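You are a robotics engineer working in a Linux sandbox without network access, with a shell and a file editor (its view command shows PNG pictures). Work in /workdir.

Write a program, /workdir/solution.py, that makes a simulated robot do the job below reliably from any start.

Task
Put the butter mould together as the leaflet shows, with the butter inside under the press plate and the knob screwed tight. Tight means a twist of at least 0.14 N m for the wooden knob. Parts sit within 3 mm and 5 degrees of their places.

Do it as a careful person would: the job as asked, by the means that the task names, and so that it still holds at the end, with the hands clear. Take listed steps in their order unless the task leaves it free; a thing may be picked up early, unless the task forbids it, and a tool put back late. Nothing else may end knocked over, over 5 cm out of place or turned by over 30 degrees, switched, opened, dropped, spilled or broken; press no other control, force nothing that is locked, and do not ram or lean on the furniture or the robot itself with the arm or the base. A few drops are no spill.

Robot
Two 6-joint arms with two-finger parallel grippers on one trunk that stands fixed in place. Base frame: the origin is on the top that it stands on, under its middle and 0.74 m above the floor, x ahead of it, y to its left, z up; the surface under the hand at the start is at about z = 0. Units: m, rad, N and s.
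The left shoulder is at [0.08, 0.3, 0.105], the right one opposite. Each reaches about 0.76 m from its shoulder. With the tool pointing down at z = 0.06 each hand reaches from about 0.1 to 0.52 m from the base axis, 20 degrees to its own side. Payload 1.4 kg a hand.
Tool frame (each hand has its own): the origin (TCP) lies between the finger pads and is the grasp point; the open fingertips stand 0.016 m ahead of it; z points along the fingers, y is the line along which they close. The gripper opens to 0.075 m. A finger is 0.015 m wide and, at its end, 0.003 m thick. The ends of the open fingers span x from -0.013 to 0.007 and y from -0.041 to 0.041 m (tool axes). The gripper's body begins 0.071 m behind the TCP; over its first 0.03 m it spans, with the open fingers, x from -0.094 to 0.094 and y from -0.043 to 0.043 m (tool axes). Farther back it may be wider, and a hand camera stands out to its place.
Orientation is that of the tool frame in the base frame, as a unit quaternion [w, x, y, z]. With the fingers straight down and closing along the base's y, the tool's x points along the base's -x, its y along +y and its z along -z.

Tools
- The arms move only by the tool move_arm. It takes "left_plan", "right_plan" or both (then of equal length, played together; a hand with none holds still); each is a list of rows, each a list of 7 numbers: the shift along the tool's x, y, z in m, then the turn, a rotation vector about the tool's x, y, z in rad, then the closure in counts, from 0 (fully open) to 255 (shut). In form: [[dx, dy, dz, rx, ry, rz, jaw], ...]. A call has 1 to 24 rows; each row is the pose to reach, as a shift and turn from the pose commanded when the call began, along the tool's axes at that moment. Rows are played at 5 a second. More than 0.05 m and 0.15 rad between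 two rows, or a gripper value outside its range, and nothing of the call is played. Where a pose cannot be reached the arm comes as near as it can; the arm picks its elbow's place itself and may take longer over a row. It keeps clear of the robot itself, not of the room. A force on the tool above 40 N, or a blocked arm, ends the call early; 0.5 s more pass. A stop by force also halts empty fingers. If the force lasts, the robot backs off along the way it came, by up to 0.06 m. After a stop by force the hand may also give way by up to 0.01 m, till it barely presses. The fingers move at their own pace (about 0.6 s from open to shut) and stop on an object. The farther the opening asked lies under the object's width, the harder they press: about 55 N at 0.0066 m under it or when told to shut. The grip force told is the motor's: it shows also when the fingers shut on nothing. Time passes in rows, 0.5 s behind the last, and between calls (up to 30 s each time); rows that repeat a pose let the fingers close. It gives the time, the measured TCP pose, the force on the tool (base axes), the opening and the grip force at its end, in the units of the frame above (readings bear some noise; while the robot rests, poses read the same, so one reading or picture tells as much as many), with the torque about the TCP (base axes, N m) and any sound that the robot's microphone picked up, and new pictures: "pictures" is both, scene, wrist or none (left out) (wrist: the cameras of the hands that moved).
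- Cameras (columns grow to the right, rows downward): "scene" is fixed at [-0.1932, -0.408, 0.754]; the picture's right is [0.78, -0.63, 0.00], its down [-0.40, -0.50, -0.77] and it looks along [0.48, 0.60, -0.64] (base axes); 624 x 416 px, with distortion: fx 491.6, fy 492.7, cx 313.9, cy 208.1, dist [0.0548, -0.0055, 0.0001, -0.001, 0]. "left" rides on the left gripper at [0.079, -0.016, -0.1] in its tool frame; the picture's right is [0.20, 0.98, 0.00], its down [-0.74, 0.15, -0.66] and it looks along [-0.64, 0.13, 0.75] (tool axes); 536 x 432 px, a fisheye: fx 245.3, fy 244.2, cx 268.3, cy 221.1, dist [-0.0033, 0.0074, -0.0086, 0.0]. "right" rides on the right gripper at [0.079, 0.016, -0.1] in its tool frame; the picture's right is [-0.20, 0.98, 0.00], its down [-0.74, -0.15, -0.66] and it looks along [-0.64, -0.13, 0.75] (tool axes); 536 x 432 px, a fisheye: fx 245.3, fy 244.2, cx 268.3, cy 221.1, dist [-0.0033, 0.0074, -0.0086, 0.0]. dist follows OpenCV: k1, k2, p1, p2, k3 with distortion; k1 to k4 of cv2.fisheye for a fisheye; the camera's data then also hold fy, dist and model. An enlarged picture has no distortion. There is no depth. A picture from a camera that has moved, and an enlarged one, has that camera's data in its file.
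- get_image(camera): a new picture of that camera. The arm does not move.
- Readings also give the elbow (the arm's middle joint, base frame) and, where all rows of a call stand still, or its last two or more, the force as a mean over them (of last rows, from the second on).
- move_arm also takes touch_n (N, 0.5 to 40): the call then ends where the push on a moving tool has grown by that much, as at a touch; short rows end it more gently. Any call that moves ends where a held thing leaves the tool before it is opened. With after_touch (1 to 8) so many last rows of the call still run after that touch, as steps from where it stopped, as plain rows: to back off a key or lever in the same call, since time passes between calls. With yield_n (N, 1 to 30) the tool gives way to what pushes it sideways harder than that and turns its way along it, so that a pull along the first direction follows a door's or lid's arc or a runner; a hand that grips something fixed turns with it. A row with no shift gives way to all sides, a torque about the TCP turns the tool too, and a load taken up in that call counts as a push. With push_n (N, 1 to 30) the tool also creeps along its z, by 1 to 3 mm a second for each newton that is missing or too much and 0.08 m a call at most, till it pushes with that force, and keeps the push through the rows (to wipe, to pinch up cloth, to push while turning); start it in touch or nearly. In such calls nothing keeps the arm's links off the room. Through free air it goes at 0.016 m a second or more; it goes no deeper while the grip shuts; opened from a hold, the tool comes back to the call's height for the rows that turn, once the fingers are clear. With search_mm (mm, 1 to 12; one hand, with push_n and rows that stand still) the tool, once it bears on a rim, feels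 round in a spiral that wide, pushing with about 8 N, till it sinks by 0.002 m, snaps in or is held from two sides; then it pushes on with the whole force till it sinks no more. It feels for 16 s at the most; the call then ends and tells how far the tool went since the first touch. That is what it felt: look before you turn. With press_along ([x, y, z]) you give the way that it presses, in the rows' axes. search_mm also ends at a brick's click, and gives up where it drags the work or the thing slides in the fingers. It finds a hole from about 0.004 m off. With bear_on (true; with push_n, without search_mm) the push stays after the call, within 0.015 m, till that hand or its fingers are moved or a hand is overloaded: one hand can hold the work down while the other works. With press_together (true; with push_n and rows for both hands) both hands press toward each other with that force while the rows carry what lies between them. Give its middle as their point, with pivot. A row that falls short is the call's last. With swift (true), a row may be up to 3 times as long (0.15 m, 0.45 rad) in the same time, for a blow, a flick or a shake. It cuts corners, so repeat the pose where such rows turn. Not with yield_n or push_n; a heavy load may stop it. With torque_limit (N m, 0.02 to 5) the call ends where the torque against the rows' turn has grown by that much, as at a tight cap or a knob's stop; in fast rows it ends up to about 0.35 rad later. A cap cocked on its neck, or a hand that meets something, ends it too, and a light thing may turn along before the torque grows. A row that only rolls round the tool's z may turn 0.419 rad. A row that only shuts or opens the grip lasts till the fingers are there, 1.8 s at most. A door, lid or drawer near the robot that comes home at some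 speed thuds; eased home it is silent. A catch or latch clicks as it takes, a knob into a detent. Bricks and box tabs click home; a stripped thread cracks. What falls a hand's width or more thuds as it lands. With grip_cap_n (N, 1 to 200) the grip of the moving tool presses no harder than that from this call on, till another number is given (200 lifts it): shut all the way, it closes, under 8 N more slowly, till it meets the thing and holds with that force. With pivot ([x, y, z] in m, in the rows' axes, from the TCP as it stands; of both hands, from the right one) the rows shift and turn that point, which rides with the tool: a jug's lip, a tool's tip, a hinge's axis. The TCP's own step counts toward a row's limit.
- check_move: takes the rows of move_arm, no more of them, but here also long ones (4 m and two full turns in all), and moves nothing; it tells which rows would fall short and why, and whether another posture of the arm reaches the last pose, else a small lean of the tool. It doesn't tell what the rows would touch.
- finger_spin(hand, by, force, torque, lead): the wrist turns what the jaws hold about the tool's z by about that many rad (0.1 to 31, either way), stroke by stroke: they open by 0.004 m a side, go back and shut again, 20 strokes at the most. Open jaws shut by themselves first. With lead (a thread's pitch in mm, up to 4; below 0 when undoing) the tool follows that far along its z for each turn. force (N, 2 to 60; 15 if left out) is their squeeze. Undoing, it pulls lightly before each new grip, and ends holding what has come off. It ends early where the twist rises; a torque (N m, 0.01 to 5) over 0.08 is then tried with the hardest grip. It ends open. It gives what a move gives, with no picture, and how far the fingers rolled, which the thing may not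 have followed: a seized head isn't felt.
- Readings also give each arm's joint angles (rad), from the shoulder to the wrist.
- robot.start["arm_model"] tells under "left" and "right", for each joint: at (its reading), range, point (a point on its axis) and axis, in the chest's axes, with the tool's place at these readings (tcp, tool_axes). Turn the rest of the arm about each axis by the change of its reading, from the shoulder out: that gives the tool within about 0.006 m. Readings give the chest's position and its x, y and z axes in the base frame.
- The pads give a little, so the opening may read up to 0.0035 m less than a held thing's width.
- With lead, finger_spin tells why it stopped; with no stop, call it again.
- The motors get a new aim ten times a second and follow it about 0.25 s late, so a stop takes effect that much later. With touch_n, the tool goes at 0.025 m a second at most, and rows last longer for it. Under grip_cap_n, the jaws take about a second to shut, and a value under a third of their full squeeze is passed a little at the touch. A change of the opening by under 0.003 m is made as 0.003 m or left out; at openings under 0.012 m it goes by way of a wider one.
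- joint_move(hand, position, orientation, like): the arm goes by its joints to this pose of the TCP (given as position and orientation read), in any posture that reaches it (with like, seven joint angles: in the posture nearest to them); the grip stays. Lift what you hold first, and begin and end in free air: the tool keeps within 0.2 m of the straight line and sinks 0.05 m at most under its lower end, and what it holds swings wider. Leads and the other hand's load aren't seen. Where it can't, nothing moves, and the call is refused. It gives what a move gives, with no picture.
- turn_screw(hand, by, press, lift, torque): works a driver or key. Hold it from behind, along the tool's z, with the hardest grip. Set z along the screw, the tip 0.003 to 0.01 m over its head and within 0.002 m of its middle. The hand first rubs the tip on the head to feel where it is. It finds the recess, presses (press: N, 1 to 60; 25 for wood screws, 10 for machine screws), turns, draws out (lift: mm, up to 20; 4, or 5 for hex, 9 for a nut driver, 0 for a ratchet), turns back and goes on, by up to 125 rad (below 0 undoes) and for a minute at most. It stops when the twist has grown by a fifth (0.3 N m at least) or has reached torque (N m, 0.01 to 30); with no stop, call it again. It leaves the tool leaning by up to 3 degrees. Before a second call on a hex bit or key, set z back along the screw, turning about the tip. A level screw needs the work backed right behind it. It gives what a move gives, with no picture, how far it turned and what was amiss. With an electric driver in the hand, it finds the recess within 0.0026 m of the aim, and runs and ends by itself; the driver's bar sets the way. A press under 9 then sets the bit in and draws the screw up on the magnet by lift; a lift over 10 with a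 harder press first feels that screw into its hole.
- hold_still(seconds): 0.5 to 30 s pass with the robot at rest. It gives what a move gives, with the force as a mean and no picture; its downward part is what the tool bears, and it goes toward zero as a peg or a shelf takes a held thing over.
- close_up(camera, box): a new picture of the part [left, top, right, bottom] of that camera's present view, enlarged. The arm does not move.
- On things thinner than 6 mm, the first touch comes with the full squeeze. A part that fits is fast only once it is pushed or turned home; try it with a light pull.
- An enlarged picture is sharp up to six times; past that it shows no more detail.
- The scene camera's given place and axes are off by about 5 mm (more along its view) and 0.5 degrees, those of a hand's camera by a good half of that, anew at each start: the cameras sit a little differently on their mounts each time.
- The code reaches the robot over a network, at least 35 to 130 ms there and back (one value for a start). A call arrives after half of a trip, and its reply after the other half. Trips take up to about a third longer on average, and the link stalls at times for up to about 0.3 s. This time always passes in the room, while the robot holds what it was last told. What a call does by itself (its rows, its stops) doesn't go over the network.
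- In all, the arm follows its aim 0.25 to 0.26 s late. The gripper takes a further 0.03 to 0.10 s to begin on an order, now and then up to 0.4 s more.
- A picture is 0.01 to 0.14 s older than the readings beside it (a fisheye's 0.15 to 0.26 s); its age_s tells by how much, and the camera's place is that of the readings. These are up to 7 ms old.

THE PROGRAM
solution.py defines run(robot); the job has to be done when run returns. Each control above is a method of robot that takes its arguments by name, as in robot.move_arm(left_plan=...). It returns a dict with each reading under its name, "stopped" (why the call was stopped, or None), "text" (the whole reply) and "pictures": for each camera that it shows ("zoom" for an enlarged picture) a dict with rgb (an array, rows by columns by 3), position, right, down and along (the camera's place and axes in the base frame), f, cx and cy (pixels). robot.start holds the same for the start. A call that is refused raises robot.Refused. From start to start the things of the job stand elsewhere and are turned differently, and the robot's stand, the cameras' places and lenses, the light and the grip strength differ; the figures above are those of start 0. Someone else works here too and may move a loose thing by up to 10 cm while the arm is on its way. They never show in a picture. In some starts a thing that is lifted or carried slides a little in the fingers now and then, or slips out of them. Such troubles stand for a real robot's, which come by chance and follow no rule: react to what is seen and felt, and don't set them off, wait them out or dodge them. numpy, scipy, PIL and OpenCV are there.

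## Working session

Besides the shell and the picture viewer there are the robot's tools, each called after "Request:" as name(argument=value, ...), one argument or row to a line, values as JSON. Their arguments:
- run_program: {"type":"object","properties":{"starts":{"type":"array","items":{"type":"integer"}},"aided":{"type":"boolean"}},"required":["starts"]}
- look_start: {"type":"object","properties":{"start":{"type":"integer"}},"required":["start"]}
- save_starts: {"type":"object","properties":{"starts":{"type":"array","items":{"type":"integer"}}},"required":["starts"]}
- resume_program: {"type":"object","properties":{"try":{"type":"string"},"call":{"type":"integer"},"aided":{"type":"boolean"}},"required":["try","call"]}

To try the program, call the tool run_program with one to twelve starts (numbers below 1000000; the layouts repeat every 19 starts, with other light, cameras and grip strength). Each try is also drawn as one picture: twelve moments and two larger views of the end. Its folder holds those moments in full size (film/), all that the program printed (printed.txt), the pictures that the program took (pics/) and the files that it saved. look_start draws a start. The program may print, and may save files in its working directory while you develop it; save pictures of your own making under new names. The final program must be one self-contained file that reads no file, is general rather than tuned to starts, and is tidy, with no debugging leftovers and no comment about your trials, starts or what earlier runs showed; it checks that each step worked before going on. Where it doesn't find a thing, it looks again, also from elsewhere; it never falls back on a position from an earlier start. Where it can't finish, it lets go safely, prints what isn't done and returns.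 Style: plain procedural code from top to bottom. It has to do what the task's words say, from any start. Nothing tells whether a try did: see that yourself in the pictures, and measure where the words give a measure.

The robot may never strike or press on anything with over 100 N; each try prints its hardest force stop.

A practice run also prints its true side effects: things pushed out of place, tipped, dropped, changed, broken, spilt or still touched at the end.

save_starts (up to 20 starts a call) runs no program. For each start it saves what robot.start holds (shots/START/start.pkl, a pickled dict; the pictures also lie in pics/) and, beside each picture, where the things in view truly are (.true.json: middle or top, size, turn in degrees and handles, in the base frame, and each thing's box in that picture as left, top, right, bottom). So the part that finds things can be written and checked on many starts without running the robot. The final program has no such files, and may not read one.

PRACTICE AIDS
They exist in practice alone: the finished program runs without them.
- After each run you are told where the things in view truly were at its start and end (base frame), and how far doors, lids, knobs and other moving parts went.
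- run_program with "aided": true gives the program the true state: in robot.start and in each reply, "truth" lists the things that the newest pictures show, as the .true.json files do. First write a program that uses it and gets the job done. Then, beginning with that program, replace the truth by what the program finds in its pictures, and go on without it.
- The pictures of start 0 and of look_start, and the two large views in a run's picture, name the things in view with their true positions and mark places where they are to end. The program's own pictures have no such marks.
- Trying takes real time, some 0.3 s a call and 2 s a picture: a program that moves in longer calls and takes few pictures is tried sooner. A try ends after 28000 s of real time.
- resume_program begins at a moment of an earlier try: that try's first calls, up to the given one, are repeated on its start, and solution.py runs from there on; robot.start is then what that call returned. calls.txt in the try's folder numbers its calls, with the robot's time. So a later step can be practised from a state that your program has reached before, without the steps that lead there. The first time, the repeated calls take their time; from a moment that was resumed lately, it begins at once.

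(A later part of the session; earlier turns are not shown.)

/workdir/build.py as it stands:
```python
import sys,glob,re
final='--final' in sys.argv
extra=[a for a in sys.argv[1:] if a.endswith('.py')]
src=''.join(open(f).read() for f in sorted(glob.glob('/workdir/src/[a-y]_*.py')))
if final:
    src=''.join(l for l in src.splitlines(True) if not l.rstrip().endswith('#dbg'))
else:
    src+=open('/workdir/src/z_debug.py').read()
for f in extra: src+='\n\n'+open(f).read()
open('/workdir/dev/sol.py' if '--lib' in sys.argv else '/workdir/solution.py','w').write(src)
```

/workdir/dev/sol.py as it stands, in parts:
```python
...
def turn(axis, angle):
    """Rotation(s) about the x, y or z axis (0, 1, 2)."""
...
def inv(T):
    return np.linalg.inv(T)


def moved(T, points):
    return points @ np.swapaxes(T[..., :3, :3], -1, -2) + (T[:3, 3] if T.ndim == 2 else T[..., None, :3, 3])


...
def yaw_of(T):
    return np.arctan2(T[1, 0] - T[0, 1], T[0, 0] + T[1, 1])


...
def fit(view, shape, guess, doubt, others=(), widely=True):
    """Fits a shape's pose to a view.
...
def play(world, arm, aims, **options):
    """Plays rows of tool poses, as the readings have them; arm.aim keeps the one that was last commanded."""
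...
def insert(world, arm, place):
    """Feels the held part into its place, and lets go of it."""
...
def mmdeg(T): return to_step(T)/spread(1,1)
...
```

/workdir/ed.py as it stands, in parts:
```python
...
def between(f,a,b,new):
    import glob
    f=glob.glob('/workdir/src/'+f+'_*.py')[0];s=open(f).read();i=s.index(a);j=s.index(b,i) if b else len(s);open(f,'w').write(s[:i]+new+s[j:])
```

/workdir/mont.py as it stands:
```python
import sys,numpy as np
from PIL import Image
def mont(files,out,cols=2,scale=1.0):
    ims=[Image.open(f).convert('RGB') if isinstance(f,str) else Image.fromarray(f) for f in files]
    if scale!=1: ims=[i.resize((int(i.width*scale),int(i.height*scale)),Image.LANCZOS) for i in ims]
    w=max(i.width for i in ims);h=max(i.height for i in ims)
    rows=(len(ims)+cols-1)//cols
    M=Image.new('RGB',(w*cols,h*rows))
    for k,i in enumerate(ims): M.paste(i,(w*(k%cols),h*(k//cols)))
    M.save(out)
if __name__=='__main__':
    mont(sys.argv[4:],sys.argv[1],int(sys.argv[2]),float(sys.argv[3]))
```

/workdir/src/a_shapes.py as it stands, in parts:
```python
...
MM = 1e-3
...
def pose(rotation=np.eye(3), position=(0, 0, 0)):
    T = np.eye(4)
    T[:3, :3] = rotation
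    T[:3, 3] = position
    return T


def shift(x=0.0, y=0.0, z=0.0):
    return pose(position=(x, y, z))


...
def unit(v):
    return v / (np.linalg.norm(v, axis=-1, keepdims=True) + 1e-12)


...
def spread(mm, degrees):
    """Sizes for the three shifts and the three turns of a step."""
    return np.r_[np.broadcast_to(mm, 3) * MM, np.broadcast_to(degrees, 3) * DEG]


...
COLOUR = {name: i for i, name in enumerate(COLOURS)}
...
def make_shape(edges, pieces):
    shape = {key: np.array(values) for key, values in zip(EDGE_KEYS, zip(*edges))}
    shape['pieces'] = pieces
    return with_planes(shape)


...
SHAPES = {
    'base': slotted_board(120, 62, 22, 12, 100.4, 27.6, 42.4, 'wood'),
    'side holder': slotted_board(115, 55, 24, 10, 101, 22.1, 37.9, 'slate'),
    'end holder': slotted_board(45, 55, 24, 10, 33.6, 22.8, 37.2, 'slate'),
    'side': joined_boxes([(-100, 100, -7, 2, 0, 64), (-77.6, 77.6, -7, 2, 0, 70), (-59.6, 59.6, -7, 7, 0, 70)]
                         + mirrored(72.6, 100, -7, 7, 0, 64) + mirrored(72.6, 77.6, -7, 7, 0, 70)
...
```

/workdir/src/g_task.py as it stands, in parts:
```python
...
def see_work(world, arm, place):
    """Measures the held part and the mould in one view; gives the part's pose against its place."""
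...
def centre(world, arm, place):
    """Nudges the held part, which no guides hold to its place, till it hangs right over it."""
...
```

Request:
resume_program(
  try="064_start63",
  call=233,
  aided=true,
)

```text
start 63: the program ran to its end; ended at 531 s after 82 calls; force stops 0; side effects: none; picture: runs/068_start63/film.png
truly, at the start (base frame, m): mould base middle [0.239, 0.212, 0.011], turned 81.0 degrees; mould side middle [0.167, 0.479, 0.045], turned 106.0 degrees; mould end middle [0.447, 0.378, 0.04], turned -115.0 degrees; mould clamp middle [0.336, -0.039, 0.02], turned -163.0 degrees; mould side middle [0.225, 0.495, 0.045], turned 106.0 degrees; mould end middle [0.422, 0.323, 0.04], turned -115.0 degrees; mould clamp middle [0.455, -0.149, 0.02], turned 48.0 degrees; butter block middle [0.482, 0.026, 0.029], turned -88.0 degrees; press plate middle [0.222, -0.027, 0.016], turned -118.0 degrees; wooden knob middle [0.38, 0.121, 0.019], turned 100.0 degrees; end holder middle [0.434, 0.35, 0.012], turned -115.0 degrees; leaflet middle [0.66, 0.227, 0.133], turned -91.0 degrees; side holder middle [0.196, 0.487, 0.012], turned -74.0 degrees; butter dish middle [0.482, 0.026, 0.005], turned -88.0 degrees
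truly, at the end (base frame, m): mould base middle [0.239, 0.212, 0.011], turned 81.0 degrees; mould side middle [0.204, 0.217, 0.047], turned -99.0 degrees; mould end middle [0.229, 0.145, 0.052], turned -99.0 degrees; mould clamp middle [0.226, 0.127, 0.072], turned -99.0 degrees; mould side middle [0.273, 0.206, 0.047], turned 81.0 degrees; mould end middle [0.249, 0.277, 0.052], turned -99.0 degrees; mould clamp middle [0.252, 0.296, 0.072], turned -99.0 degrees; butter block middle [0.237, 0.209, 0.047], turned -98.0 degrees; press plate middle [0.222, -0.027, 0.016], turned -118.0 degrees; wooden knob middle [0.38, 0.121, 0.019], turned 100.0 degrees; side holder middle [0.196, 0.487, 0.012], turned -74.0 degrees; end holder middle [0.434, 0.35, 0.012], turned -115.0 degrees; butter dish middle [0.482, 0.026, 0.005], turned -88.0 degrees; leaflet middle [0.66, 0.227, 0.133], turned -91.0 degrees
```

Request:
resume_program(
  try="064_start59",
  call=213,
  aided=true,
)

```text
start 59: the program ran to its end; ended at 484 s after 77 calls; force stops 0; side effects: none; picture: runs/069_start59/film.png
truly, at the start (base frame, m): mould base middle [0.228, 0.051, 0.011], turned -31.0 degrees; mould side middle [0.212, 0.358, 0.045], turned 81.0 degrees; mould end middle [0.47, 0.317, 0.04], turned -92.0 degrees; mould clamp middle [0.202, -0.151, 0.02], turned -173.0 degrees; mould side middle [0.271, 0.348, 0.045], turned 81.0 degrees; mould end middle [0.468, 0.257, 0.04], turned -92.0 degrees; mould clamp middle [0.244, -0.422, 0.02], turned -102.0 degrees; butter block middle [0.393, -0.167, 0.029], turned -95.0 degrees; press plate middle [0.274, -0.301, 0.016], turned -4.0 degrees; wooden knob middle [0.487, -0.272, 0.019], turned 109.0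 degrees; end holder middle [0.469, 0.287, 0.012], turned -92.0 degrees; butter dish middle [0.393, -0.167, 0.005], turned -95.0 degrees; side holder middle [0.241, 0.353, 0.012], turned -99.0 degrees; scrubbing brush middle [0.66, 0.523, 0.042], turned -96.0 degrees; leaflet middle [0.616, -0.003, 0.133], turned -93.0 degrees
truly, at the end (base frame, m): mould base middle [0.228, 0.051, 0.011], turned -31.0 degrees; mould side middle [0.211, 0.021, 0.047], turned -31.0 degrees; mould end middle [0.285, 0.018, 0.052], turned 150.0 degrees; mould clamp middle [0.302, 0.007, 0.072], turned 150.0 degrees; mould side middle [0.246, 0.081, 0.047], turned 150.0 degrees; mould end middle [0.171, 0.085, 0.052], turned 150.0 degrees; mould clamp middle [0.155, 0.095, 0.072], turned -31.0 degrees; butter block middle [0.226, 0.052, 0.047], turned 149.0 degrees; press plate middle [0.274, -0.301, 0.016], turned -4.0 degrees; wooden knob middle [0.487, -0.272, 0.019], turned 109.0 degrees; side holder middle [0.241, 0.353, 0.012], turned -99.0 degrees; butter dish middle [0.393, -0.167, 0.005], turned -95.0 degrees; end holder middle [0.469, 0.287, 0.012], turned -92.0 degrees; leaflet middle [0.616, -0.003, 0.133], turned -93.0 degrees
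```

Request:
resume_program(
  try="064_start58",
  call=215,
  aided=true,
)

```text
start 58: the program ran to its end; ended at 486 s after 68 calls; force stops 0; side effects: none; picture: runs/070_start58/film.png
truly, at the start (base frame, m): mould base middle [0.296, 0.056, 0.011], turned -70.0 degrees; mould side middle [0.192, 0.408, 0.045], turned 111.0 degrees; mould end middle [0.397, 0.32, 0.04], turned -57.0 degrees; mould clamp middle [0.444, 0.106, 0.02], turned -3.0 degrees; mould side middle [0.248, 0.43, 0.045], turned 111.0 degrees; mould end middle [0.429, 0.27, 0.04], turned -57.0 degrees; mould clamp middle [0.109, -0.09, 0.02], turned -102.0 degrees; butter block middle [0.469, -0.092, 0.029], turned -87.0 degrees; press plate middle [0.289, -0.313, 0.016], turned 14.0 degrees; wooden knob middle [0.471, -0.313, 0.019], turned -165.0 degrees; side holder middle [0.22, 0.419, 0.012], turned -69.0 degrees; butter dish middle [0.469, -0.092, 0.005], turned -87.0 degrees; end holder middle [0.413, 0.295, 0.012], turned -57.0 degrees; leaflet middle [0.651, 0.055, 0.133], turned -94.0 degrees; scrubbing brush middle [0.71, 0.573, 0.042], turned -96.0 degrees
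truly, at the end (base frame, m): mould base middle [0.296, 0.056, 0.011], turned -70.0 degrees; mould side middle [0.329, 0.069, 0.047], turned 110.0 degrees; mould end middle [0.319, -0.005, 0.052], turned -70.0 degrees; mould clamp middle [0.267, 0.137, 0.072], turned 110.0 degrees; mould side middle [0.263, 0.045, 0.047], turned -70.0 degrees; mould end middle [0.273, 0.12, 0.052], turned -70.0 degrees; mould clamp middle [0.326, -0.024, 0.072], turned 110.0 degrees; butter block middle [0.294, 0.059, 0.047], turned -70.0 degrees; press plate middle [0.289, -0.313, 0.016], turned 14.0 degrees; wooden knob middle [0.471, -0.313, 0.019], turned -165.0 degrees; side holder middle [0.22, 0.419, 0.012], turned -69.0 degrees; butter dish middle [0.469, -0.092, 0.005], turned -87.0 degrees; end holder middle [0.413, 0.295, 0.012], turned -57.0 degrees; leaflet middle [0.651, 0.055, 0.133], turned -94.0 degrees
```

Request:
resume_program(
  try="064_start56",
  call=218,
  aided=true,
)

```text
start 56: the program ran to its end; ended at 490 s after 67 calls; force stops 0; side effects: none; picture: runs/071_start56/film.png
truly, at the start (base frame, m): mould base middle [0.221, 0.122, 0.011], turned 178.0 degrees; mould side middle [0.222, 0.458, 0.045], turned 83.0 degrees; mould end middle [0.443, 0.473, 0.04], turned -94.0 degrees; mould clamp middle [0.231, -0.015, 0.02], turned -89.0 degrees; mould side middle [0.282, 0.451, 0.045], turned 83.0 degrees; mould end middle [0.44, 0.413, 0.04], turned -94.0 degrees; mould clamp middle [0.515, -0.086, 0.02], turned -176.0 degrees; butter block middle [0.426, -0.033, 0.029], turned -86.0 degrees; press plate middle [0.267, -0.14, 0.016], turned -128.0 degrees; wooden knob middle [0.57, -0.161, 0.019], turned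 -100.0 degrees; side holder middle [0.252, 0.455, 0.012], turned -97.0 degrees; butter dish middle [0.426, -0.033, 0.005], turned -86.0 degrees; end holder middle [0.441, 0.443, 0.012], turned -94.0 degrees
truly, at the end (base frame, m): mould base middle [0.22, 0.122, 0.011], turned 178.0 degrees; mould side middle [0.221, 0.157, 0.047], turned 178.0 degrees; mould end middle [0.154, 0.124, 0.052], turned 179.0 degrees; mould clamp middle [0.135, 0.125, 0.072], turned 179.0 degrees; mould side middle [0.219, 0.087, 0.047], turned -2.0 degrees; mould end middle [0.287, 0.12, 0.052], turned 178.0 degrees; mould clamp middle [0.305, 0.119, 0.072], turned 179.0 degrees; butter block middle [0.218, 0.121, 0.047], turned -2.0 degrees; press plate middle [0.267, -0.14, 0.016], turned -128.0 degrees; wooden knob middle [0.57, -0.161, 0.019], turned -100.0 degrees; butter dish middle [0.426, -0.033, 0.005], turned -86.0 degrees; side holder middle [0.252, 0.455, 0.012], turned -97.0 degrees; leaflet middle [0.605, 0.201, 0.133], turned -90.0 degrees; end holder middle [0.441, 0.443, 0.012], turned -94.0 degrees
```

Request:
resume_program(
  try="064_start62",
  call=211,
  aided=true,
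)

```text
start 62: the program ran to its end; ended at 467 s after 63 calls; force stops 0; side effects: none; picture: runs/072_start62/film.png
truly, at the start (base frame, m): mould base middle [0.277, 0.307, 0.011], turned -157.0 degrees; mould side middle [0.193, 0.583, 0.045], turned 116.0 degrees; mould end middle [0.402, 0.558, 0.04], turned -55.0 degrees; mould clamp middle [0.164, 0.116, 0.02], turned 78.0 degrees; mould side middle [0.247, 0.609, 0.045], turned 116.0 degrees; mould end middle [0.436, 0.509, 0.04], turned -55.0 degrees; mould clamp middle [0.315, 0.109, 0.02], turned 128.0 degrees; butter block middle [0.45, 0.036, 0.029], turned -91.0 degrees; press plate middle [0.139, -0.089, 0.016], turned 15.0 degrees; wooden knob middle [0.324, -0.098, 0.019], turned 43.0 degrees; leaflet middle [0.639, 0.325, 0.133], turned -93.0 degrees; end holder middle [0.419, 0.534, 0.012], turned -55.0 degrees; butter dish middle [0.45, 0.036, 0.005], turned -91.0 degrees; side holder middle [0.22, 0.596, 0.012], turned -64.0 degrees
truly, at the end (base frame, m): mould base middle [0.276, 0.307, 0.011], turned -157.0 degrees; mould side middle [0.263, 0.34, 0.047], turned -157.0 degrees; mould end middle [0.215, 0.282, 0.052], turned -157.0 degrees; mould clamp middle [0.356, 0.34, 0.072], turned 23.0 degrees; mould side middle [0.29, 0.275, 0.047], turned 23.0 degrees; mould end middle [0.337, 0.333, 0.052], turned -157.0 degrees; mould clamp middle [0.197, 0.275, 0.072], turned 23.0 degrees; butter block middle [0.277, 0.308, 0.047], turned 23.0 degrees; press plate middle [0.139, -0.089, 0.016], turned 15.0 degrees; wooden knob middle [0.324, -0.098, 0.019], turned 43.0 degrees; end holder middle [0.419, 0.534, 0.012], turned -55.0 degrees; side holder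 middle [0.22, 0.596, 0.012], turned -64.0 degrees; butter dish middle [0.45, 0.036, 0.005], turned -91.0 degrees; leaflet middle [0.639, 0.325, 0.133], turned -93.0 degrees
```

Request:
resume_program(
  try="064_start64",
  call=264,
  aided=true,
)

```text
start 64: the program ran to its end; ended at 576 s after 78 calls; force stops 0; side effects: none; picture: runs/073_start64/film.png
truly, at the start (base frame, m): mould base middle [0.356, 0.331, 0.011], turned 3.0 degrees; mould side middle [0.227, 0.528, 0.045], turned 117.0 degrees; mould end middle [0.449, 0.529, 0.04], turned -58.0 degrees; mould clamp middle [0.337, -0.133, 0.02], turned -51.0 degrees; mould side middle [0.281, 0.556, 0.045], turned 117.0 degrees; mould end middle [0.48, 0.478, 0.04], turned -58.0 degrees; mould clamp middle [0.327, 0.171, 0.02], turned -86.0 degrees; butter block middle [0.472, 0.057, 0.029], turned -85.0 degrees; press plate middle [0.327, -0.014, 0.016], turned -16.0 degrees; wooden knob middle [0.342, 0.063, 0.019], turned -174.0 degrees; side holder middle [0.254, 0.542, 0.012], turned -63.0 degrees; end holder middle [0.465, 0.503, 0.012], turned -58.0 degrees; butter dish middle [0.472, 0.057, 0.005], turned -85.0 degrees
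truly, at the end (base frame, m): mould base middle [0.356, 0.331, 0.011], turned 3.0 degrees; mould side middle [0.358, 0.296, 0.047], turned 3.0 degrees; mould end middle [0.423, 0.334, 0.052], turned 3.0 degrees; mould clamp middle [0.271, 0.327, 0.072], turned -177.0 degrees; mould side middle [0.354, 0.365, 0.047], turned -177.0 degrees; mould end middle [0.29, 0.328, 0.052], turned 3.0 degrees; mould clamp middle [0.442, 0.336, 0.072], turned 3.0 degrees; butter block middle [0.354, 0.329, 0.047], turned 3.0 degrees; press plate middle [0.327, -0.014, 0.016], turned -16.0 degrees; wooden knob middle [0.342, 0.063, 0.019], turned -174.0 degrees; end holder middle [0.465, 0.503, 0.012], turned -58.0 degrees; side holder middle [0.254, 0.542, 0.012], turned -63.0 degrees; leaflet middle [0.657, 0.306, 0.133], turned -91.0 degrees; butter dish middle [0.472, 0.057, 0.005], turned -85.0 degrees
```

Request:
resume_program(
  try="064_start66",
  call=216,
  aided=true,
)

```text
start 66: the program ran to its end; ended at 462 s after 66 calls; force stops 0; side effects: none; picture: runs/074_start66/film.png
truly, at the start (base frame, m): mould base middle [0.324, 0.031, 0.011], turned 82.0 degrees; mould side middle [0.217, 0.332, 0.045], turned 72.0 degrees; mould end middle [0.486, 0.261, 0.04], turned -90.0 degrees; mould clamp middle [0.256, -0.185, 0.02], turned -37.0 degrees; mould side middle [0.274, 0.313, 0.045], turned 72.0 degrees; mould end middle [0.485, 0.201, 0.04], turned -90.0 degrees; mould clamp middle [0.455, -0.034, 0.02], turned -174.0 degrees; butter block middle [0.418, -0.208, 0.029], turned -103.0 degrees; press plate middle [0.298, -0.361, 0.016], turned -12.0 degrees; wooden knob middle [0.413, -0.392, 0.019], turned 143.0 degrees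; butter dish middle [0.418, -0.208, 0.005], turned -103.0 degrees; end holder middle [0.486, 0.231, 0.012], turned -90.0 degrees; side holder middle [0.245, 0.322, 0.012], turned -108.0 degrees; leaflet middle [0.623, -0.07, 0.133], turned -95.0 degrees; scrubbing brush middle [0.71, 0.473, 0.042], turned -96.0 degrees
truly, at the end (base frame, m): mould base middle [0.324, 0.031, 0.011], turned 81.0 degrees; mould side middle [0.359, 0.026, 0.047], turned 81.0 degrees; mould end middle [0.315, -0.034, 0.052], turned -99.0 degrees; mould clamp middle [0.337, 0.116, 0.072], turned -99.0 degrees; mould side middle [0.289, 0.037, 0.047], turned -99.0 degrees; mould end middle [0.334, 0.097, 0.052], turned -99.0 degrees; mould clamp middle [0.311, -0.052, 0.072], turned 81.0 degrees; butter block middle [0.323, 0.033, 0.047], turned -99.0 degrees; press plate middle [0.298, -0.361, 0.016], turned -12.0 degrees; wooden knob middle [0.413, -0.392, 0.019], turned 143.0 degrees; side holder middle [0.245, 0.323, 0.012], turned -108.0 degrees; end holder middle [0.486, 0.231, 0.012], turned -90.0 degrees; butter dish middle [0.418, -0.208, 0.005], turned -103.0 degrees; leaflet middle [0.623, -0.07, 0.133], turned -95.0 degrees
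```

Request:
resume_program(
  try="064_start61",
  call=213,
  aided=true,
)

```text
start 61: the program ran to its end; ended at 495 s after 75 calls; force stops 0; side effects: none; picture: runs/075_start61/film.png
truly, at the start (base frame, m): mould base middle [0.227, -0.047, 0.011], turned -173.0 degrees; mould side middle [0.184, 0.187, 0.045], turned 78.0 degrees; mould end middle [0.414, 0.203, 0.04], turned -65.0 degrees; mould clamp middle [0.335, -0.283, 0.02], turned -13.0 degrees; mould side middle [0.242, 0.175, 0.045], turned 78.0 degrees; mould end middle [0.439, 0.149, 0.04], turned -65.0 degrees; mould clamp middle [0.477, 0.02, 0.02], turned 27.0 degrees; butter block middle [0.459, -0.212, 0.029], turned -86.0 degrees; press plate middle [0.208, -0.364, 0.016], turned -137.0 degrees; wooden knob middle [0.555, -0.293, 0.019], turned 172.0 degrees; butter dish middle [0.459, -0.212, 0.005], turned -86.0 degrees; end holder middle [0.427, 0.176, 0.012], turned -65.0 degrees; side holder middle [0.213, 0.181, 0.012], turned -102.0 degrees; leaflet middle [0.672, 0.049, 0.133], turned -91.0 degrees; scrubbing brush middle [0.71, 0.473, 0.042], turned -96.0 degrees
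truly, at the end (base frame, m): mould base middle [0.227, -0.047, 0.011], turned -173.0 degrees; mould side middle [0.231, -0.082, 0.047], turned 7.0 degrees; mould end middle [0.292, -0.039, 0.052], turned -173.0 degrees; mould clamp middle [0.311, -0.037, 0.072], turned 7.0 degrees; mould side middle [0.222, -0.013, 0.047], turned -173.0 degrees; mould end middle [0.161, -0.056, 0.052], turned -173.0 degrees; mould clamp middle [0.142, -0.058, 0.072], turned 7.0 degrees; butter block middle [0.226, -0.047, 0.047], turned -173.0 degrees; press plate middle [0.208, -0.364, 0.016], turned -137.0 degrees; wooden knob middle [0.555, -0.293, 0.019], turned 172.0 degrees; side holder middle [0.213, 0.181, 0.012], turned -102.0 degrees; butter dish middle [0.459, -0.212, 0.005], turned -86.0 degrees; end holder middle [0.427, 0.176, 0.012], turned -65.0 degrees
```

```bash
cd /workdir && python3 build.py --lib && cat > dev/t_bd.py <<'EOF'
import sys,glob,pickle,os
sys.path.insert(0,'/workdir/dev')
from sol import *
import sol
sys.modules['solution']=sol
def load(prefixes):
    D=[]
    for d in sorted(sum((glob.glob('/workdir/runs/%s_*'%p) for p in prefixes),[])):
        rows=[pickle.load(open(f,'rb')) for f in sorted(glob.glob(d+'/b[0-9]*.pkl'))]
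        for view,tag,shape,M,P,H,G,truth in rows:
            get=lambda n:[np.array(t['centre']) for t in truth if t['name']==n]
            b=get('mould base');p=get('butter block')
            if not b or not p: continue
            cs=[b[0][:2]]+[np.mean(get(n),0)[:2] for n in('mould side','mould end','mould clamp') if len(get(n))==2]
            c=np.mean(cs,0);R=turn(2,-yaw_of(M))[:3,:3]
            true=R@(p[0]-np.r_[c,0])
            D.append(SimpleNamespace(run=d[-11:],view=view,tag=tag,shape=shape,M=M,P=P,H=H,G=G,true=true,s=np.sign(moved(inv(M),view['camera'][:3,3])[0]),hand=view['arm'].hand))
    return D
if __name__=='__main__':
    last=None
    for d in load(sys.argv[1:]):
        seen=moved(inv(d.M)@d.P,np.array([0,0,.025]));k=np.array([d.s,d.s,1])*1e3
        if d.run!=last: print(d.run,d.hand,'pitch %.1f'%np.arccos(-.9999*d.G[2,2]),'cam',moved(inv(d.M),d.view['camera'][:3,3])*k);last=d.run
        print('  %5s true'%d.tag,d.true*k,'seen-true',(seen-d.true)*k,'rot',mmdeg(inv(d.M)@d.P@turn(2,np.pi*((inv(d.M)@d.P)[0,0]<0)))[3:])
EOF
python3 dev/t_bd.py 068 069 070 071 072 073 074 075
```

```text
068_start63 right pitch 0.6 cam [139.5 -15.8 179.7]
   over true [  8.4   1.4 110. ] seen-true [-0.7 -0.3 -0. ] rot [-0.1  1.  -0.4]
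     66 true [  1.3   1.3 116. ] seen-true [-1.   0.4  0.1] rot [ 0.2 -0.6  0.1]
     52 true [ 1.5  0.3 97. ] seen-true [-1.2  0.1  1.2] rot [0.8 1.7 0.2]
     34 true [ 0.8 -1.8 79. ] seen-true [-2.  -0.1  1.6] rot [0.2 0.4 0.2]
   cent true [ 2.9 -2.5 77. ] seen-true [-2.1  0.2  0.8] rot [-0.   0.9  0.2]
     66 true [  2.3   1.5 113. ] seen-true [-1.1 -0.1  0.1] rot [-0.1 -2.4 -0.6]
     52 true [ 2.5  0.5 94. ] seen-true [-1.3  0.8  2.1] rot [0.3 2.3 0. ]
     34 true [ 1.8 -1.6 76. ] seen-true [-1.4 -0.2  1.2] rot [0.4 0.8 0.6]
   cent true [ 2.8 -1.5 76. ] seen-true [-1.9  0.3  1.8] rot [0.1 0.8 0.5]
  final true [ 2.8 -1.5 47. ] seen-true [-2.8  1.5 -0. ] rot [ 0. -0.  0.]
069_start59 right pitch 0.0 cam [ 77.2 -10.8 256.2]
   over true [ -1.6   1.4 127. ] seen-true [ 0.8 -0.7  1.9] rot [-3.1  0.1  0.4]
     66 true [  0.4  -2.1 111. ] seen-true [ 0.4 -0.4  1.9] rot [-0.5 -0.3  0.2]
     52 true [-0.7 -0.3 96. ] seen-true [ 0.4 -0.7  1.5] rot [0.2 0.  0.2]
     34 true [ 0.5  1.6 79. ] seen-true [-0.1 -0.6  1.3] rot [ 0.5  0.3 -0.1]
   cent true [ 2. -1. 80.] seen-true [-0.2 -0.1  1.6] rot [-0.   0.  -0.1]
     66 true [  1.7  -0.2 112. ] seen-true [-0.4 -0.3  1.2] rot [ 0.1 -0.4  0.3]
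     52 true [ 0.7 -0.6 98. ] seen-true [-0.1 -0.2  0.5] rot [-0.3 -0.1 -0.1]
     34 true [ 1.   0.7 80. ] seen-true [-0.3  0.2  0.9] rot [ 0.2  0.4 -0.3]
   cent true [ 2.4  0.4 79. ] seen-true [ 0.3 -0.2  0.9] rot [ 0.4  0.1 -0.2]
  final true [ 2.4  0.4 47. ] seen-true [-2.4 -0.4 -0. ] rot [-0.  0. -0.]
070_start58 right pitch 0.3 cam [110.2 -16.  224.8]
   over true [ -1.8   1.6 126. ] seen-true [ 0.5 -0.5  0.5] rot [-1.  -0.5  0.2]
     66 true [ -0.6  -1.  113. ] seen-true [0.1 0.  0.6] rot [ 0.2  0.1 -0.2]
     52 true [-1.2  0.3 98. ] seen-true [ 0.1 -0.2  0.8] rot [ 0.4 -0.  -0.1]
     34 true [-3.4  0.1 80. ] seen-true [-0.3 -0.4  0.2] rot [ 0.4 -0.4  0.1]
   cent true [-1.9 -1.6 79. ] seen-true [-0.9 -0.1  0.9] rot [ 0.3 -0.5  0. ]
     66 true [  0.1   0.9 112. ] seen-true [-0.1 -0.6  0.2] rot [0.4 0.1 0.2]
     52 true [-1.8  1.6 98. ] seen-true [0.6 0.1 0.4] rot [ 0.3  0.2 -0.2]
     34 true [-4.   1.3 81. ] seen-true [-0.2 -0.6  0.3] rot [ 0.2 -0.6  0.2]
   cent true [-1.9 -1.6 81. ] seen-true [-0.7  0.1  0.6] rot [ 0.3 -0.4  0.2]
  final true [-2.8 -1.2 47. ] seen-true [ 2.8  1.2 -0. ] rot [-0. -0. -0.]
071_start56 left pitch 0.3 cam [114.8  17.5 235.3]
   over true [  5.2  -1.9 132. ] seen-true [0.1 0.9 1. ] rot [ 0.6 -1.4 -0. ]
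     66 true [ -0.8  -1.  111. ] seen-true [-1.  -1.  -0.7] rot [ 0.7 -0.2  0.5]
     52 true [  0.1   0.  100. ] seen-true [-0.3 -0.3 -0.9] rot [ 0.5 -0.2 -0.5]
     34 true [ 1.1  0.  82. ] seen-true [-1.5 -0.5 -1.1] rot [ 0.2 -0.2 -0.3]
   cent true [ 1.1  0.  82. ] seen-true [-1.4 -0.2 -1.1] rot [ 0.1 -0.1 -0.1]
     66 true [  2.1   1.1 115. ] seen-true [-0.2 -0.  -1.6] rot [0.2 0.6 0.1]
     52 true [ 1.1  1.  99. ] seen-true [-1.7 -0.8  0.1] rot [-0.  -0.8 -0.1]
     34 true [ 2.1  1.1 81. ] seen-true [-1.9 -0.5 -1. ] rot [ 0.   0.2 -0.2]
   cent true [ 2.1  1.1 81. ] seen-true [-2.1 -0.4 -0.8] rot [ 0.   0.3 -0.3]
  final true [ 2.1  1.1 47. ] seen-true [-2.1 -1.1  0. ] rot [-0. -0. -0.]
072_start62 left pitch 0.2 cam [101.6  17.9 235.5]
   over true [  0.9  -1.1 128. ] seen-true [0.2 1.2 0.3] rot [1.3 0.3 0.1]
     66 true [ -1.3  -1.2 113. ] seen-true [0.8 1.6 1.4] rot [-0.3 -0.1 -0.2]
     52 true [ 0.5 -2.  97. ] seen-true [0.5 0.8 1.8] rot [ 0.2 -0.2  0.1]
     34 true [ 0.9 -1.1 79. ] seen-true [0.1 1.5 1.7] rot [ 0.   0.3 -0.2]
   cent true [ 0.9 -1.1 79. ] seen-true [-0.   1.5  1.8] rot [ 0.1  0.1 -0.3]
     66 true [ -0.4  -1.6 111. ] seen-true [0.9 1.8 1.4] rot [-0.3  0.6  0.1]
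     52 true [-0.4 -1.6 97. ] seen-true [0.3 1.1 2. ] rot [-0.2  0.2 -0. ]
     34 true [-0.4 -1.6 79. ] seen-true [0.3 0.8 1.8] rot [-0.  -0.2 -0. ]
   cent true [-0.  -0.7 79. ] seen-true [0.3 1.3 2. ] rot [-0.2  0.1  0.1]
  final true [-0.9 -0.3 47. ] seen-true [0.9 0.3 0. ] rot [ 0. -0. -0.]
073_start64 left pitch 0.3 cam [113.7  15.2 228.7]
   over true [  8.2  -0.4 127. ] seen-true [-0.8  0.2 -0.4] rot [-0.1  1.  -0.2]
     66 true [  0.2  -0.  112. ] seen-true [-0.6  0.3  0.1] rot [-0.3  0.2 -0. ]
     52 true [ -0.7   1.  101. ] seen-true [-0.6 -0.1 -0.1] rot [ 0.4 -0.5 -0.1]
     34 true [-0.7  1.  82. ] seen-true [-1.3 -0.7  0.1] rot [ 0.2 -0.1 -0. ]
   cent true [ 0.3  1.  82. ] seen-true [-1.2 -0.5 -0.5] rot [ 0.1  0.  -0. ]
     66 true [  1.3   0.9 113. ] seen-true [-0.9 -0.1  0.3] rot [ 0.   0.3 -0.4]
     52 true [ -0.8  -2.  101. ] seen-true [-0.3 -0.2 -0.4] rot [-0.6 -0.2  0.3]
     34 true [ 0.3  2.  82. ] seen-true [-1.2 -0.5  0.1] rot [ 0.6 -0.3  0.1]
   cent true [ 0.3  2.  81. ] seen-true [-0.2 -0.5  0.5] rot [ 0.6 -0.3  0.2]
  final true [ 2.3  1.9 47. ] seen-true [-2.3 -1.9  0. ] rot [ 0. -0. -0.]
074_start66 right pitch 0.3 cam [111.8 -16.3 233.6]
   over true [  1.7  -0.9 127. ] seen-true [ 0.8 -0.6  0.8] rot [ 0.5  0.6 -0.1]
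     66 true [ -0.6   0.8 113. ] seen-true [ 0.9 -0.5  0.2] rot [0.2 0.3 0.1]
     52 true [-1.5 -0.3 97. ] seen-true [ 1.  -0.1  0.5] rot [ 0.2 -0.2  0.1]
     34 true [-2.5 -0.5 79. ] seen-true [ 1.1 -0.7  1. ] rot [0.1 0.1 0.1]
   cent true [-2.3 -1.5 79. ] seen-true [1.3 0.1 0.6] rot [0.  0.  0.1]
     66 true [ -1.6   0.6 112. ] seen-true [ 1.4 -0.4  0.9] rot [0.  0.2 0.1]
     52 true [-1.3 -1.3 97. ] seen-true [ 0.9 -0.   0.2] rot [0.4 0.3 0. ]
     34 true [-1.3 -1.3 79. ] seen-true [ 0.2 -0.2  0.8] rot [ 0.2 -0.1 -0. ]
   cent true [-1.3 -1.3 79. ] seen-true [ 0.2 -0.3  1. ] rot [ 0.1 -0.2 -0.1]
  final true [-1.3 -1.3 47. ] seen-true [1.3 1.3 0. ] rot [-0.  0. -0.]
075_start61 right pitch 0.1 cam [ 93.6 -14.1 246.5]
   over true [ -0.    2.7 125. ] seen-true [-0.3 -0.3  0. ] rot [-0.1 -0.9 -0. ]
     66 true [ -0.4  -0.3 113. ] seen-true [-0.1  0.3 -0.4] rot [ 0.1 -0.1 -0.3]
     52 true [ 0.7  0.5 99. ] seen-true [-0.6 -0.5 -0.1] rot [-0.   0.2  0.2]
     34 true [ 1.7  0.4 81. ] seen-true [-0.9  0.2 -0.1] rot [-0.2 -0.3  0.1]
   cent true [ 0.6 -0.5 82. ] seen-true [-0.5  0.1 -0.4] rot [-0.  -0.4  0.1]
     66 true [  0.6  -0.5 113. ] seen-true [-0.6 -0.1 -0.1] rot [ 0.2 -0.2 -0.1]
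     52 true [ -0.3   0.7 101. ] seen-true [ 0.1 -0.3 -0.1] rot [-0.2 -0.  -0.1]
     34 true [ 0.7  0.5 80. ] seen-true [-0.5 -0.   0.3] rot [-0.2  0.1  0.1]
   cent true [ 0.6 -0.5 81. ] seen-true [-0.8 -0.3  0.1] rot [-0.   0.   0.1]
  final true [ 0.6 -0.5 47. ] seen-true [-0.6  0.5  0. ] rot [ 0. -0.  0.]
```

```bash
cd /workdir && cat > dev/t_bd2.py <<'EOF'
from t_bd import *
for d in load(sys.argv[1:]):
    if d.tag!='cent': continue
    mid=moved(d.P,np.array([0,0,.025]));k=np.array([d.s,d.s,1])*1e3
    a=moved(inv(d.M),mid)*k;b=(turn(2,-yaw_of(d.M))[:3,:3]@(mid-moved(d.M,np.array([0,0,.022]))))*k
    print(d.run,'mould frame',a,'base frame',b,'true',d.true*k,'tilt',mmdeg(turn(2,-yaw_of(d.M))@d.M)[3:5])
EOF
cd dev && python3 t_bd2.py 068 069 070 071 072 073 074 075
```

```text
068_start63 mould frame [ 0.9 -2.2 77.8] base frame [ 1.1 -1.3 55.8] true [ 2.9 -2.5 77. ] tilt [ 1.  -0.2]
068_start63 mould frame [ 0.8 -1.1 77.8] base frame [ 0.9 -0.1 55.9] true [ 2.8 -1.5 76. ] tilt [ 1.1 -0.1]
069_start59 mould frame [ 1.8 -1.1 81.6] base frame [ 0.9 -0.7 59.6] true [ 2. -1. 80.] tilt [-0.3 -0.9]
069_start59 mould frame [ 2.7  0.2 79.9] base frame [ 2.   0.5 58. ] true [ 2.4  0.4 79. ] tilt [-0.3 -0.6]
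070_start58 mould frame [-2.8 -1.7 79.9] base frame [-1.9 -0.4 57.9] true [-1.9 -1.6 79. ] tilt [ 1.2 -0.9]
070_start58 mould frame [-2.6 -1.5 81.6] base frame [-1.5 -0.2 59.6] true [-1.9 -1.6 81. ] tilt [ 1.2 -1. ]
071_start56 mould frame [-0.3 -0.1 80.9] base frame [-1.  -0.8 58.9] true [ 1.1  0.  82. ] tilt [-0.7  0.6]
071_start56 mould frame [ 0.   0.7 80.2] base frame [-0.6  0.  58.2] true [ 2.1  1.1 81. ] tilt [-0.7  0.6]
072_start62 mould frame [ 0.9  0.5 80.8] base frame [ 0.5 -0.3 58.8] true [ 0.9 -1.1 79. ] tilt [-0.8  0.4]
072_start62 mould frame [ 0.3  0.6 81. ] base frame [ 0.  -0.2 59. ] true [-0.  -0.7 79. ] tilt [-0.8  0.3]
073_start64 mould frame [-1.   0.5 81.5] base frame [-1.   0.3 59.5] true [ 0.3  1.  82. ] tilt [-0.2  0.1]
073_start64 mould frame [ 0.1  1.5 81.5] base frame [ 0.1  1.2 59.5] true [ 0.3  2.  81. ] tilt [-0.2  0.1]
074_start66 mould frame [-1.  -1.3 79.6] base frame [-0.7 -0.8 57.6] true [-2.3 -1.5 79. ] tilt [ 0.5 -0.3]
074_start66 mould frame [-1.1 -1.7 80. ] base frame [-0.7 -1.1 58.1] true [-1.3 -1.3 79. ] tilt [ 0.6 -0.4]
075_start61 mould frame [ 0.1 -0.3 81.6] base frame [ 0.4 -0.3 59.6] true [ 0.6 -0.5 82. ] tilt [ 0.  -0.3]
075_start61 mould frame [-0.3 -0.7 81.1] base frame [-0.2 -0.7 59.1] true [ 0.6 -0.5 81. ] tilt [ 0.1 -0.1]
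```

```bash
cd /workdir/dev && cat > t_bd3.py <<'EOF'
from t_bd import *
def chamfered(half,c,smooth,zmid=25):
    half=np.array(half,float);edges=[];I=np.eye(3)
    for a in range(3):
        b,e=(a+1)%3,(a+2)%3
        for sb,se in itertools.product((1,-1),(1,-1)):
            bevel=unit(sb*I[b]+se*I[e]);n=int((2*half[a]-2*c)/1.5)
            for face,inset in ((sb*I[b],se*I[e]),(se*I[e],sb*I[b])):
                for s in (np.arange(n)+.5)/n*2-1:
                    p=s*(half[a]-c)*I[a]+sb*half[b]*I[b]+se*half[e]*I[e]-c*inset+(0,0,zmid)
                    edges.append((p*MM,I[a],face,bevel,2*(half[a]-c)/n*MM,smooth,COLOUR['yellow'],0))
    V=np.array([np.array(s)*(half-c*(1-I[k]))+(0,0,zmid) for s in itertools.product((1,-1),repeat=3) for k in range(3)])*MM
    return make_shape(edges,[V])
if __name__=='__main__':
    D=[d for d in load('068 069 070 071 072 073 074 075'.split()) if d.tag not in('final','over')]
    for spec in sys.argv[1:]:
        if spec=='old': S=SHAPES['butter']
        else:
            a,b,c,sm=map(float,spec.split(','));S=chamfered((a,b,b),c,bool(sm))
        E={}
        for d in D:
            f=fit(d.view,S,d.P,spread((3,.5,3),(.3,3,.3)),[(d.shape,d.M)])
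            seen=moved(inv(d.M)@f['pose'],np.array([0,0,.025]))
            E.setdefault(d.tag in('66','52'),[]).append([*(seen-d.true)*1e3*(d.s,d.s,1),f['match']*100])
        print(spec,*['| %s mean %s sd %s'%('high' if k else 'low',np.mean(v,0).round(2),np.std(v,0).round(2)) for k,v in E.items()],flush=True)
EOF
sed -i 's/^if __name__==.__main__.:$/np.set_printoptions(precision=2)\n&/' t_bd3.py
(python3 t_bd3.py old 57,25,2,1 57,25,2.5,1 57,25,3,1 57,25,3.5,1 > o1.txt & python3 t_bd3.py 57,25,2,0 57,25,2.5,0 57,25,3,0 57,25,3.5,0 57,25,4,1 > o2.txt; wait); cat o1.txt o2.txt
```

```text
old | high mean [-0.05  0.06  0.53 58.78] sd [0.73 0.61 0.86 5.34] | low mean [-0.62 -0.04  0.58 62.64] sd [0.88 0.59 0.88 6.81]
57,25,2,1 | high mean [-1.4  -0.02 -2.31 62.43] sd [1.16 0.77 1.12 6.25] | low mean [-2.29  0.13 -2.48 65.26] sd [1.36 0.75 1.22 9.55]
57,25,2.5,1 | high mean [-1.02 -0.04 -1.81 62.79] sd [1.12 0.75 1.22 6.27] | low mean [-1.82  0.12 -2.   65.67] sd [1.31 0.76 1.19 9.71]
57,25,3,1 | high mean [-0.67  0.03 -1.36 63.46] sd [1.07 0.73 1.25 6.18] | low mean [-1.4   0.15 -1.46 65.71] sd [1.31 0.77 1.17 9.48]
57,25,3.5,1 | high mean [-0.33  0.04 -0.94 63.9 ] sd [1.04 0.74 1.3  6.07] | low mean [-0.97  0.1  -0.9  64.73] sd [1.35 0.8  1.19 9.47]
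57,25,2,0 | high mean [-0.71 -0.25 -0.78 42.88] sd [0.97 0.78 1.42 4.63] | low mean [-0.4  -0.27 -0.4  41.95] sd [1.55 0.78 1.3  5.23]
57,25,2.5,0 | high mean [-0.57  0.17 -0.78 42.23] sd [1.24 0.7  1.34 4.29] | low mean [-0.49 -0.22 -0.11 42.67] sd [2.02 0.92 1.37 5.68]
57,25,3,0 | high mean [-0.24  0.17 -0.1  40.55] sd [1.11 0.64 1.45 4.43] | low mean [ 0.26 -0.15  1.   41.96] sd [2.09 1.08 1.37 4.74]
57,25,3.5,0 | high mean [ 0.2   0.06 -0.05 40.28] sd [1.05 0.79 1.59 4.4 ] | low mean [ 0.83 -0.02  1.16 39.57] sd [2.02 1.02 1.29 4.78]
57,25,4,1 | high mean [ 0.04  0.02 -0.47 63.68] sd [1.02 0.77 1.39 6.25] | low mean [-0.52  0.14 -0.42 64.54] sd [1.27 0.79 1.15 9.97]
```

```bash
cd /workdir && grep -a -h miss runs/0{68,69,70,71,72,73,74,75}_*/full.txt | sed 's/  load.*//; s/miss//g' | cut -c1-200
```

```text
   [ 0.7 -1.3]   [ 1. -2.]   [ 0.3 -0.5]   [0.6 0.2]   [0.6 0.2]   [0.2 0.3]
   [1.  0.4]   [ 0.9 -1.1]   [ 0.1 -1.9]   [ 0.5 -0.4]   [ 0.5 -0.4]   [0.6 0.5]   [0.5 0.6]   [-0.3  0.7]
   [0.2 1.5]   [-0.5  1.7]   [-0.4  0.9]   [0.6 0.5]   [-0.2 -0.5]
   [0.6 1.2]   [-0.   1.5]   [-0.9 -1.1]   [-1. -1.]   [-0.6 -0.8]   [-1.   0.8]   [1.5 0. ]   [1.  0.2]
   [ 0.2 -2.8]   [ 0.7 -0. ]   [ 0.7 -0. ]   [0.3 0.2]
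   [-0.8 -3.8]   [ 0.2 -1.9]   [0.2 0.2]
   [-1.1 -1.1]   [-0.2 -0.4]
   [-0.5  0. ]
   [ 0.7 -0.1]   [0.5 0.2]
   [ 0.3 -1.6]   [-0.5 -0.1]
   [-2.1  0. ]   [-1.5 -0. ]   [-1.5 -0.1]   [-0.4 -0.2]
   [-1.6  1. ]   [-1.1  1. ]   [-1.1 -0. ]   [-1.  -0.1]   [-1.  -0.1]   [-0.2 -0.1]
   [ 0.6 -1. ]   [-0.3 -0.6]   [-0.7 -0. ]   [-0.4 -0. ]
   [ 1.  -0.9]   [-0.7  0.1]   [-0.  -0.4]
   [1.1 0.8]   [1.3 0.9]   [ 1. -0.]   [0.1 0.2]
   [0.2 0.6]   [-0.1  0.9]   [0.7 0.2]   [0.7 0.1]   [0.7 0.1]   [-0.4 -0.7]   [-0.4 -0.7]   [-0.8 -0.4]
```

```bash
cd /workdir && cat > /tmp/e.py <<'EOF'
from ed import *
between('g','def centre(','def insert(','''def centre(world, arm, place):
    """Nudges the held part, which no guides hold to its place, till it is seen to hang right over it."""
    for _ in range(14):
        miss = moved(see_work(world, arm, place), arm.holds.shape['middle']) * (1, 1, 0)
        print('  miss', miss * 1e3)  #dbg
        if np.linalg.norm(miss) < 0.7 * MM:
            return
        nudge = world.mould.pose[:3, :3] @ np.clip(-0.7 * miss, -MM, MM)
        play(world, arm, np.array([shift(*nudge) @ arm.aim] * 2))


''')
EOF
cat ed.py; PYTHONPATH=. python3 /tmp/e.py; grep -n -A14 '^def centre' src/g_task.py; awk '/CHECKPOINT end2/{p=1} /CHECKPOINT clamp2/{p=0} p' runs/064_start60/full.txt | cut -c1-190
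```

```text
def sub(f,a,b):
    f='/workdir/src/'+f if not f.startswith('/') else f
    import glob
    if not f.endswith('.py'): f=glob.glob(f+'_*.py')[0]
    s=open(f).read();assert s.count(a)>=1,(f,a);open(f,'w').write(s.replace(a,b))
def between(f,a,b,new):
    import glob
    f=glob.glob('/workdir/src/'+f+'_*.py')[0];s=open(f).read();i=s.index(a);j=s.index(b,i) if b else len(s);open(f,'w').write(s[:i]+new+s[j:])
151:def centre(world, arm, place):
152-    """Nudges the held part, which no guides hold to its place, till it is seen to hang right over it."""
153-    for _ in range(14):
154-        miss = moved(see_work(world, arm, place), arm.holds.shape['middle']) * (1, 1, 0)
155-        print('  miss', miss * 1e3)  #dbg
156-        if np.linalg.norm(miss) < 0.7 * MM:
157-            return
158-        nudge = world.mould.pose[:3, :3] @ np.clip(-0.7 * miss, -MM, MM)
159-        play(world, arm, np.array([shift(*nudge) @ arm.aim] * 2))
160-
161-
162-def insert(world, arm, place):
163-    """Feels the held part into its place, and lets go of it."""
164-    part = arm.holds
165-    _, found_way, bottom, _ = HEIGHTS[part.kind]
CHECKPOINT end2 114
pick end left pitch 0.5 width 0.012 
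  refit end holder 0.31 0.14 307 [-1.2  0.9 -0.8 -0.3 -0.2  0.2]
  refit end 0.11 0.06 197 [ 0.1 -0.6  0.5 -0.4  0.2  0.6]
Trouble: the end is not where it was.
CHECKPOINT trouble117 117
  search ['0.26', '0.44', '0.43', '0.45', '0.27', '0.42', '0.29', '0.43', '0.29', '0.31', '0.26', '0.21', '0.44']
SEEK end 3 0.44 (0.45) [504.5 563.6  72.3] [-0. -0. -1.] None
  search ['0.51', '0.49', '0.57', '0.58', '0.47', '0.39', '0.45', '0.57', '0.46', '0.58', '0.24', '0.22', '0.57']
SEEK end 3 0.58 (0.60) [505.9 565.6  10.2] [-0.  0.  1.] None
pick end left pitch 0.5 width 0.012 
  refit end 0.30 0.11 227 [-0.6  0.7 -0.   0.4 -1.1 -0.3]
  alike ['12', '19']
Trouble: the end lies another way round.
CHECKPOINT trouble137 137
pick end left pitch 0.5 width 0.012 handover
  refit end 0.27 0.08 195 [ 0.1 -0.7  0.2 -0.9  1.1 -0. ]
  refit end 0.27 0.11 189 [ 0.2  0.3  0.1  0.9 -1.6  0.1]
  short [-0.7 -0.8 -1.5  0.1 -1.8  0.8]  then [-0.7 -0.8 -1.5  0.1 -1.8  0.8] skew 0.0
  width 0.011 50.8
  load 0.49  [-3.7  1.  -0.5  0.3 -3.9  0.4]  refit end 0.45 0.06 144 [-0.1 -0.9 -3.9 -0.2  0.3 -1.1]
  refit end 0.33 0.10 154 [ 0.4 -0.9 -3.6 -2.  -4.5 -1.2]
  short [-21.3  -1.2  12.6  -2.7   1.7  -1.2]  then [-34.   -5.5  14.6   0.8  -6.5  -1.9] skew 0.0
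  width 0.0 39.1
Trouble: the end is not where it was.
CHECKPOINT trouble161 161
  load 0.43  [-0.4  0.3 -5.7 -0.3 -6.1  0.6]
SET DOWN end [155.7 168.8  32.5] None
  search ['0.48', '0.49', '0.40', '0.39', '0.36', '0.49', '0.49', '0.42', '0.42', '0.29', '0.00', '0.00', '0.42']
SEEK end 3 0.51 (0.49) [126.2 154.1  61. ] [-0.  0. -1.] None
  search ['0.56', '0.42', '0.36', '0.40', '0.21', '0.56', '0.37', '0.37', '0.25', '0.21', '0.00', '0.00', '0.56']
SEEK end 3 0.56 (0.55) [126.4 153.7  61.7] [ 0.  0. -1.] None
pick end left pitch 0.0 width 0.012 
  refit end 0.39 0.24 242 [ 0.2 -0.9  0.9 -0.2 -0.4 -0.1]
  alike ['34', '25']
  refit end 0.39 0.21 254 [ 0.1  0.4 -0.1  0.  -0.  -0. ]
  short [ 0.6  0.7 -0.5 -0.3  0.  -0.1]  then [ 0.6  0.7 -0.5 -0.3  0.  -0.1] skew 0.0
  width 0.011 50.7
  load 0.47 SLID(0.46) [ 0.7  0.8 -1.4  0.3  0.1 -0.2] mould 0.55 0.47 off [-1.1  0.8 76.2  0.7  7.4  0.1] []
  load 0.50  [ 0.4  0.9 -0.9  0.4  0.2 -0. ] mould 0.54 0.45 off [-2.3 -0.8 68.5 -0.1  8.2 -0.5] []
  load 0.50  [ 0.5  0.9 -0.9  0.4  0.1 -0.3] mould 0.52 0.44 off [ 0.1 -0.4 48.1  0.2 -0.1  0.2] []
TRIAL end True 48.2 [ 0.1 -0.4 48.1  0.2 -0.1  0.2] []
 mould 0.57 0.50
INSPECT end 0.57 162 0.7 [-0.  -0.4  0.6 -0.1 -0.2 -0.2] []
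CHECKPOINT end1 216
pick end left pitch 0.3 width 0.012 
  refit end holder 0.59 0.48 398 [-0.2 -0.3  2.4  0.   0.1 -0.2]
  refit end 0.31 0.18 201 [-1.  -0.1 -0.7 -0.   0.4 -0.2]
  alike ['13']
  refit end 0.29 0.11 196 [-0.1 -0.7  0.   0.1  0.1  0.1]
  short [ 1.2  0.5  1.2 -0.  -0.  -0.2]  then [ 1.2  0.5  1.2 -0.  -0.  -0.2] skew 0.0
  width 0.011 50.8
  load 0.50  [ 0.7  1.   2.8  0.2  2.  -0.4] mould 0.46 0.34 off [-0.4 -1.1 72.8  0.3  5.7 -0.1] []
  load 0.49  [ 1.2  0.8  0.5  0.1  0.3 -0.2] mould 0.45 0.33 off [-1.  -0.2 71.1 -0.1  9.8 -0.2] []
  load 0.50  [ 0.7  0.8  0.7  0.2  1.2 -0.1] mould 0.48 0.37 off [ 0.7 -0.2 50.2  0.2 -0.7  0.1] []
TRIAL end True 50.6 [ 0.7 -0.2 50.2  0.2 -0.7  0.1] []
 mould 0.50 0.43
INSPECT end 0.58 140 0.1 [ 0.   0.1 -0.   0.   0.2  0.1] []
```

```bash
cd /workdir && ls runs/064_start60 | grep -a 'refit_end\|seek' | grep jpg | head -12; cd runs/064_start60; F=$(ls v*_refit_end.jpg | head -2); python3 ../../mont.py ../../pics/m.jpg 1 1.3 $F
```

```text
v018_refit_end h.jpg
v019_refit_end.jpg
v020_seek_end.jpg
v021_seek_end.jpg
v022_refit_end.jpg
v023_refit_end.jpg
v024_refit_end.jpg
v025_refit_end.jpg
v026_refit_end.jpg
v027_seek_end.jpg
v028_seek_end.jpg
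v029_refit_end.jpg
```

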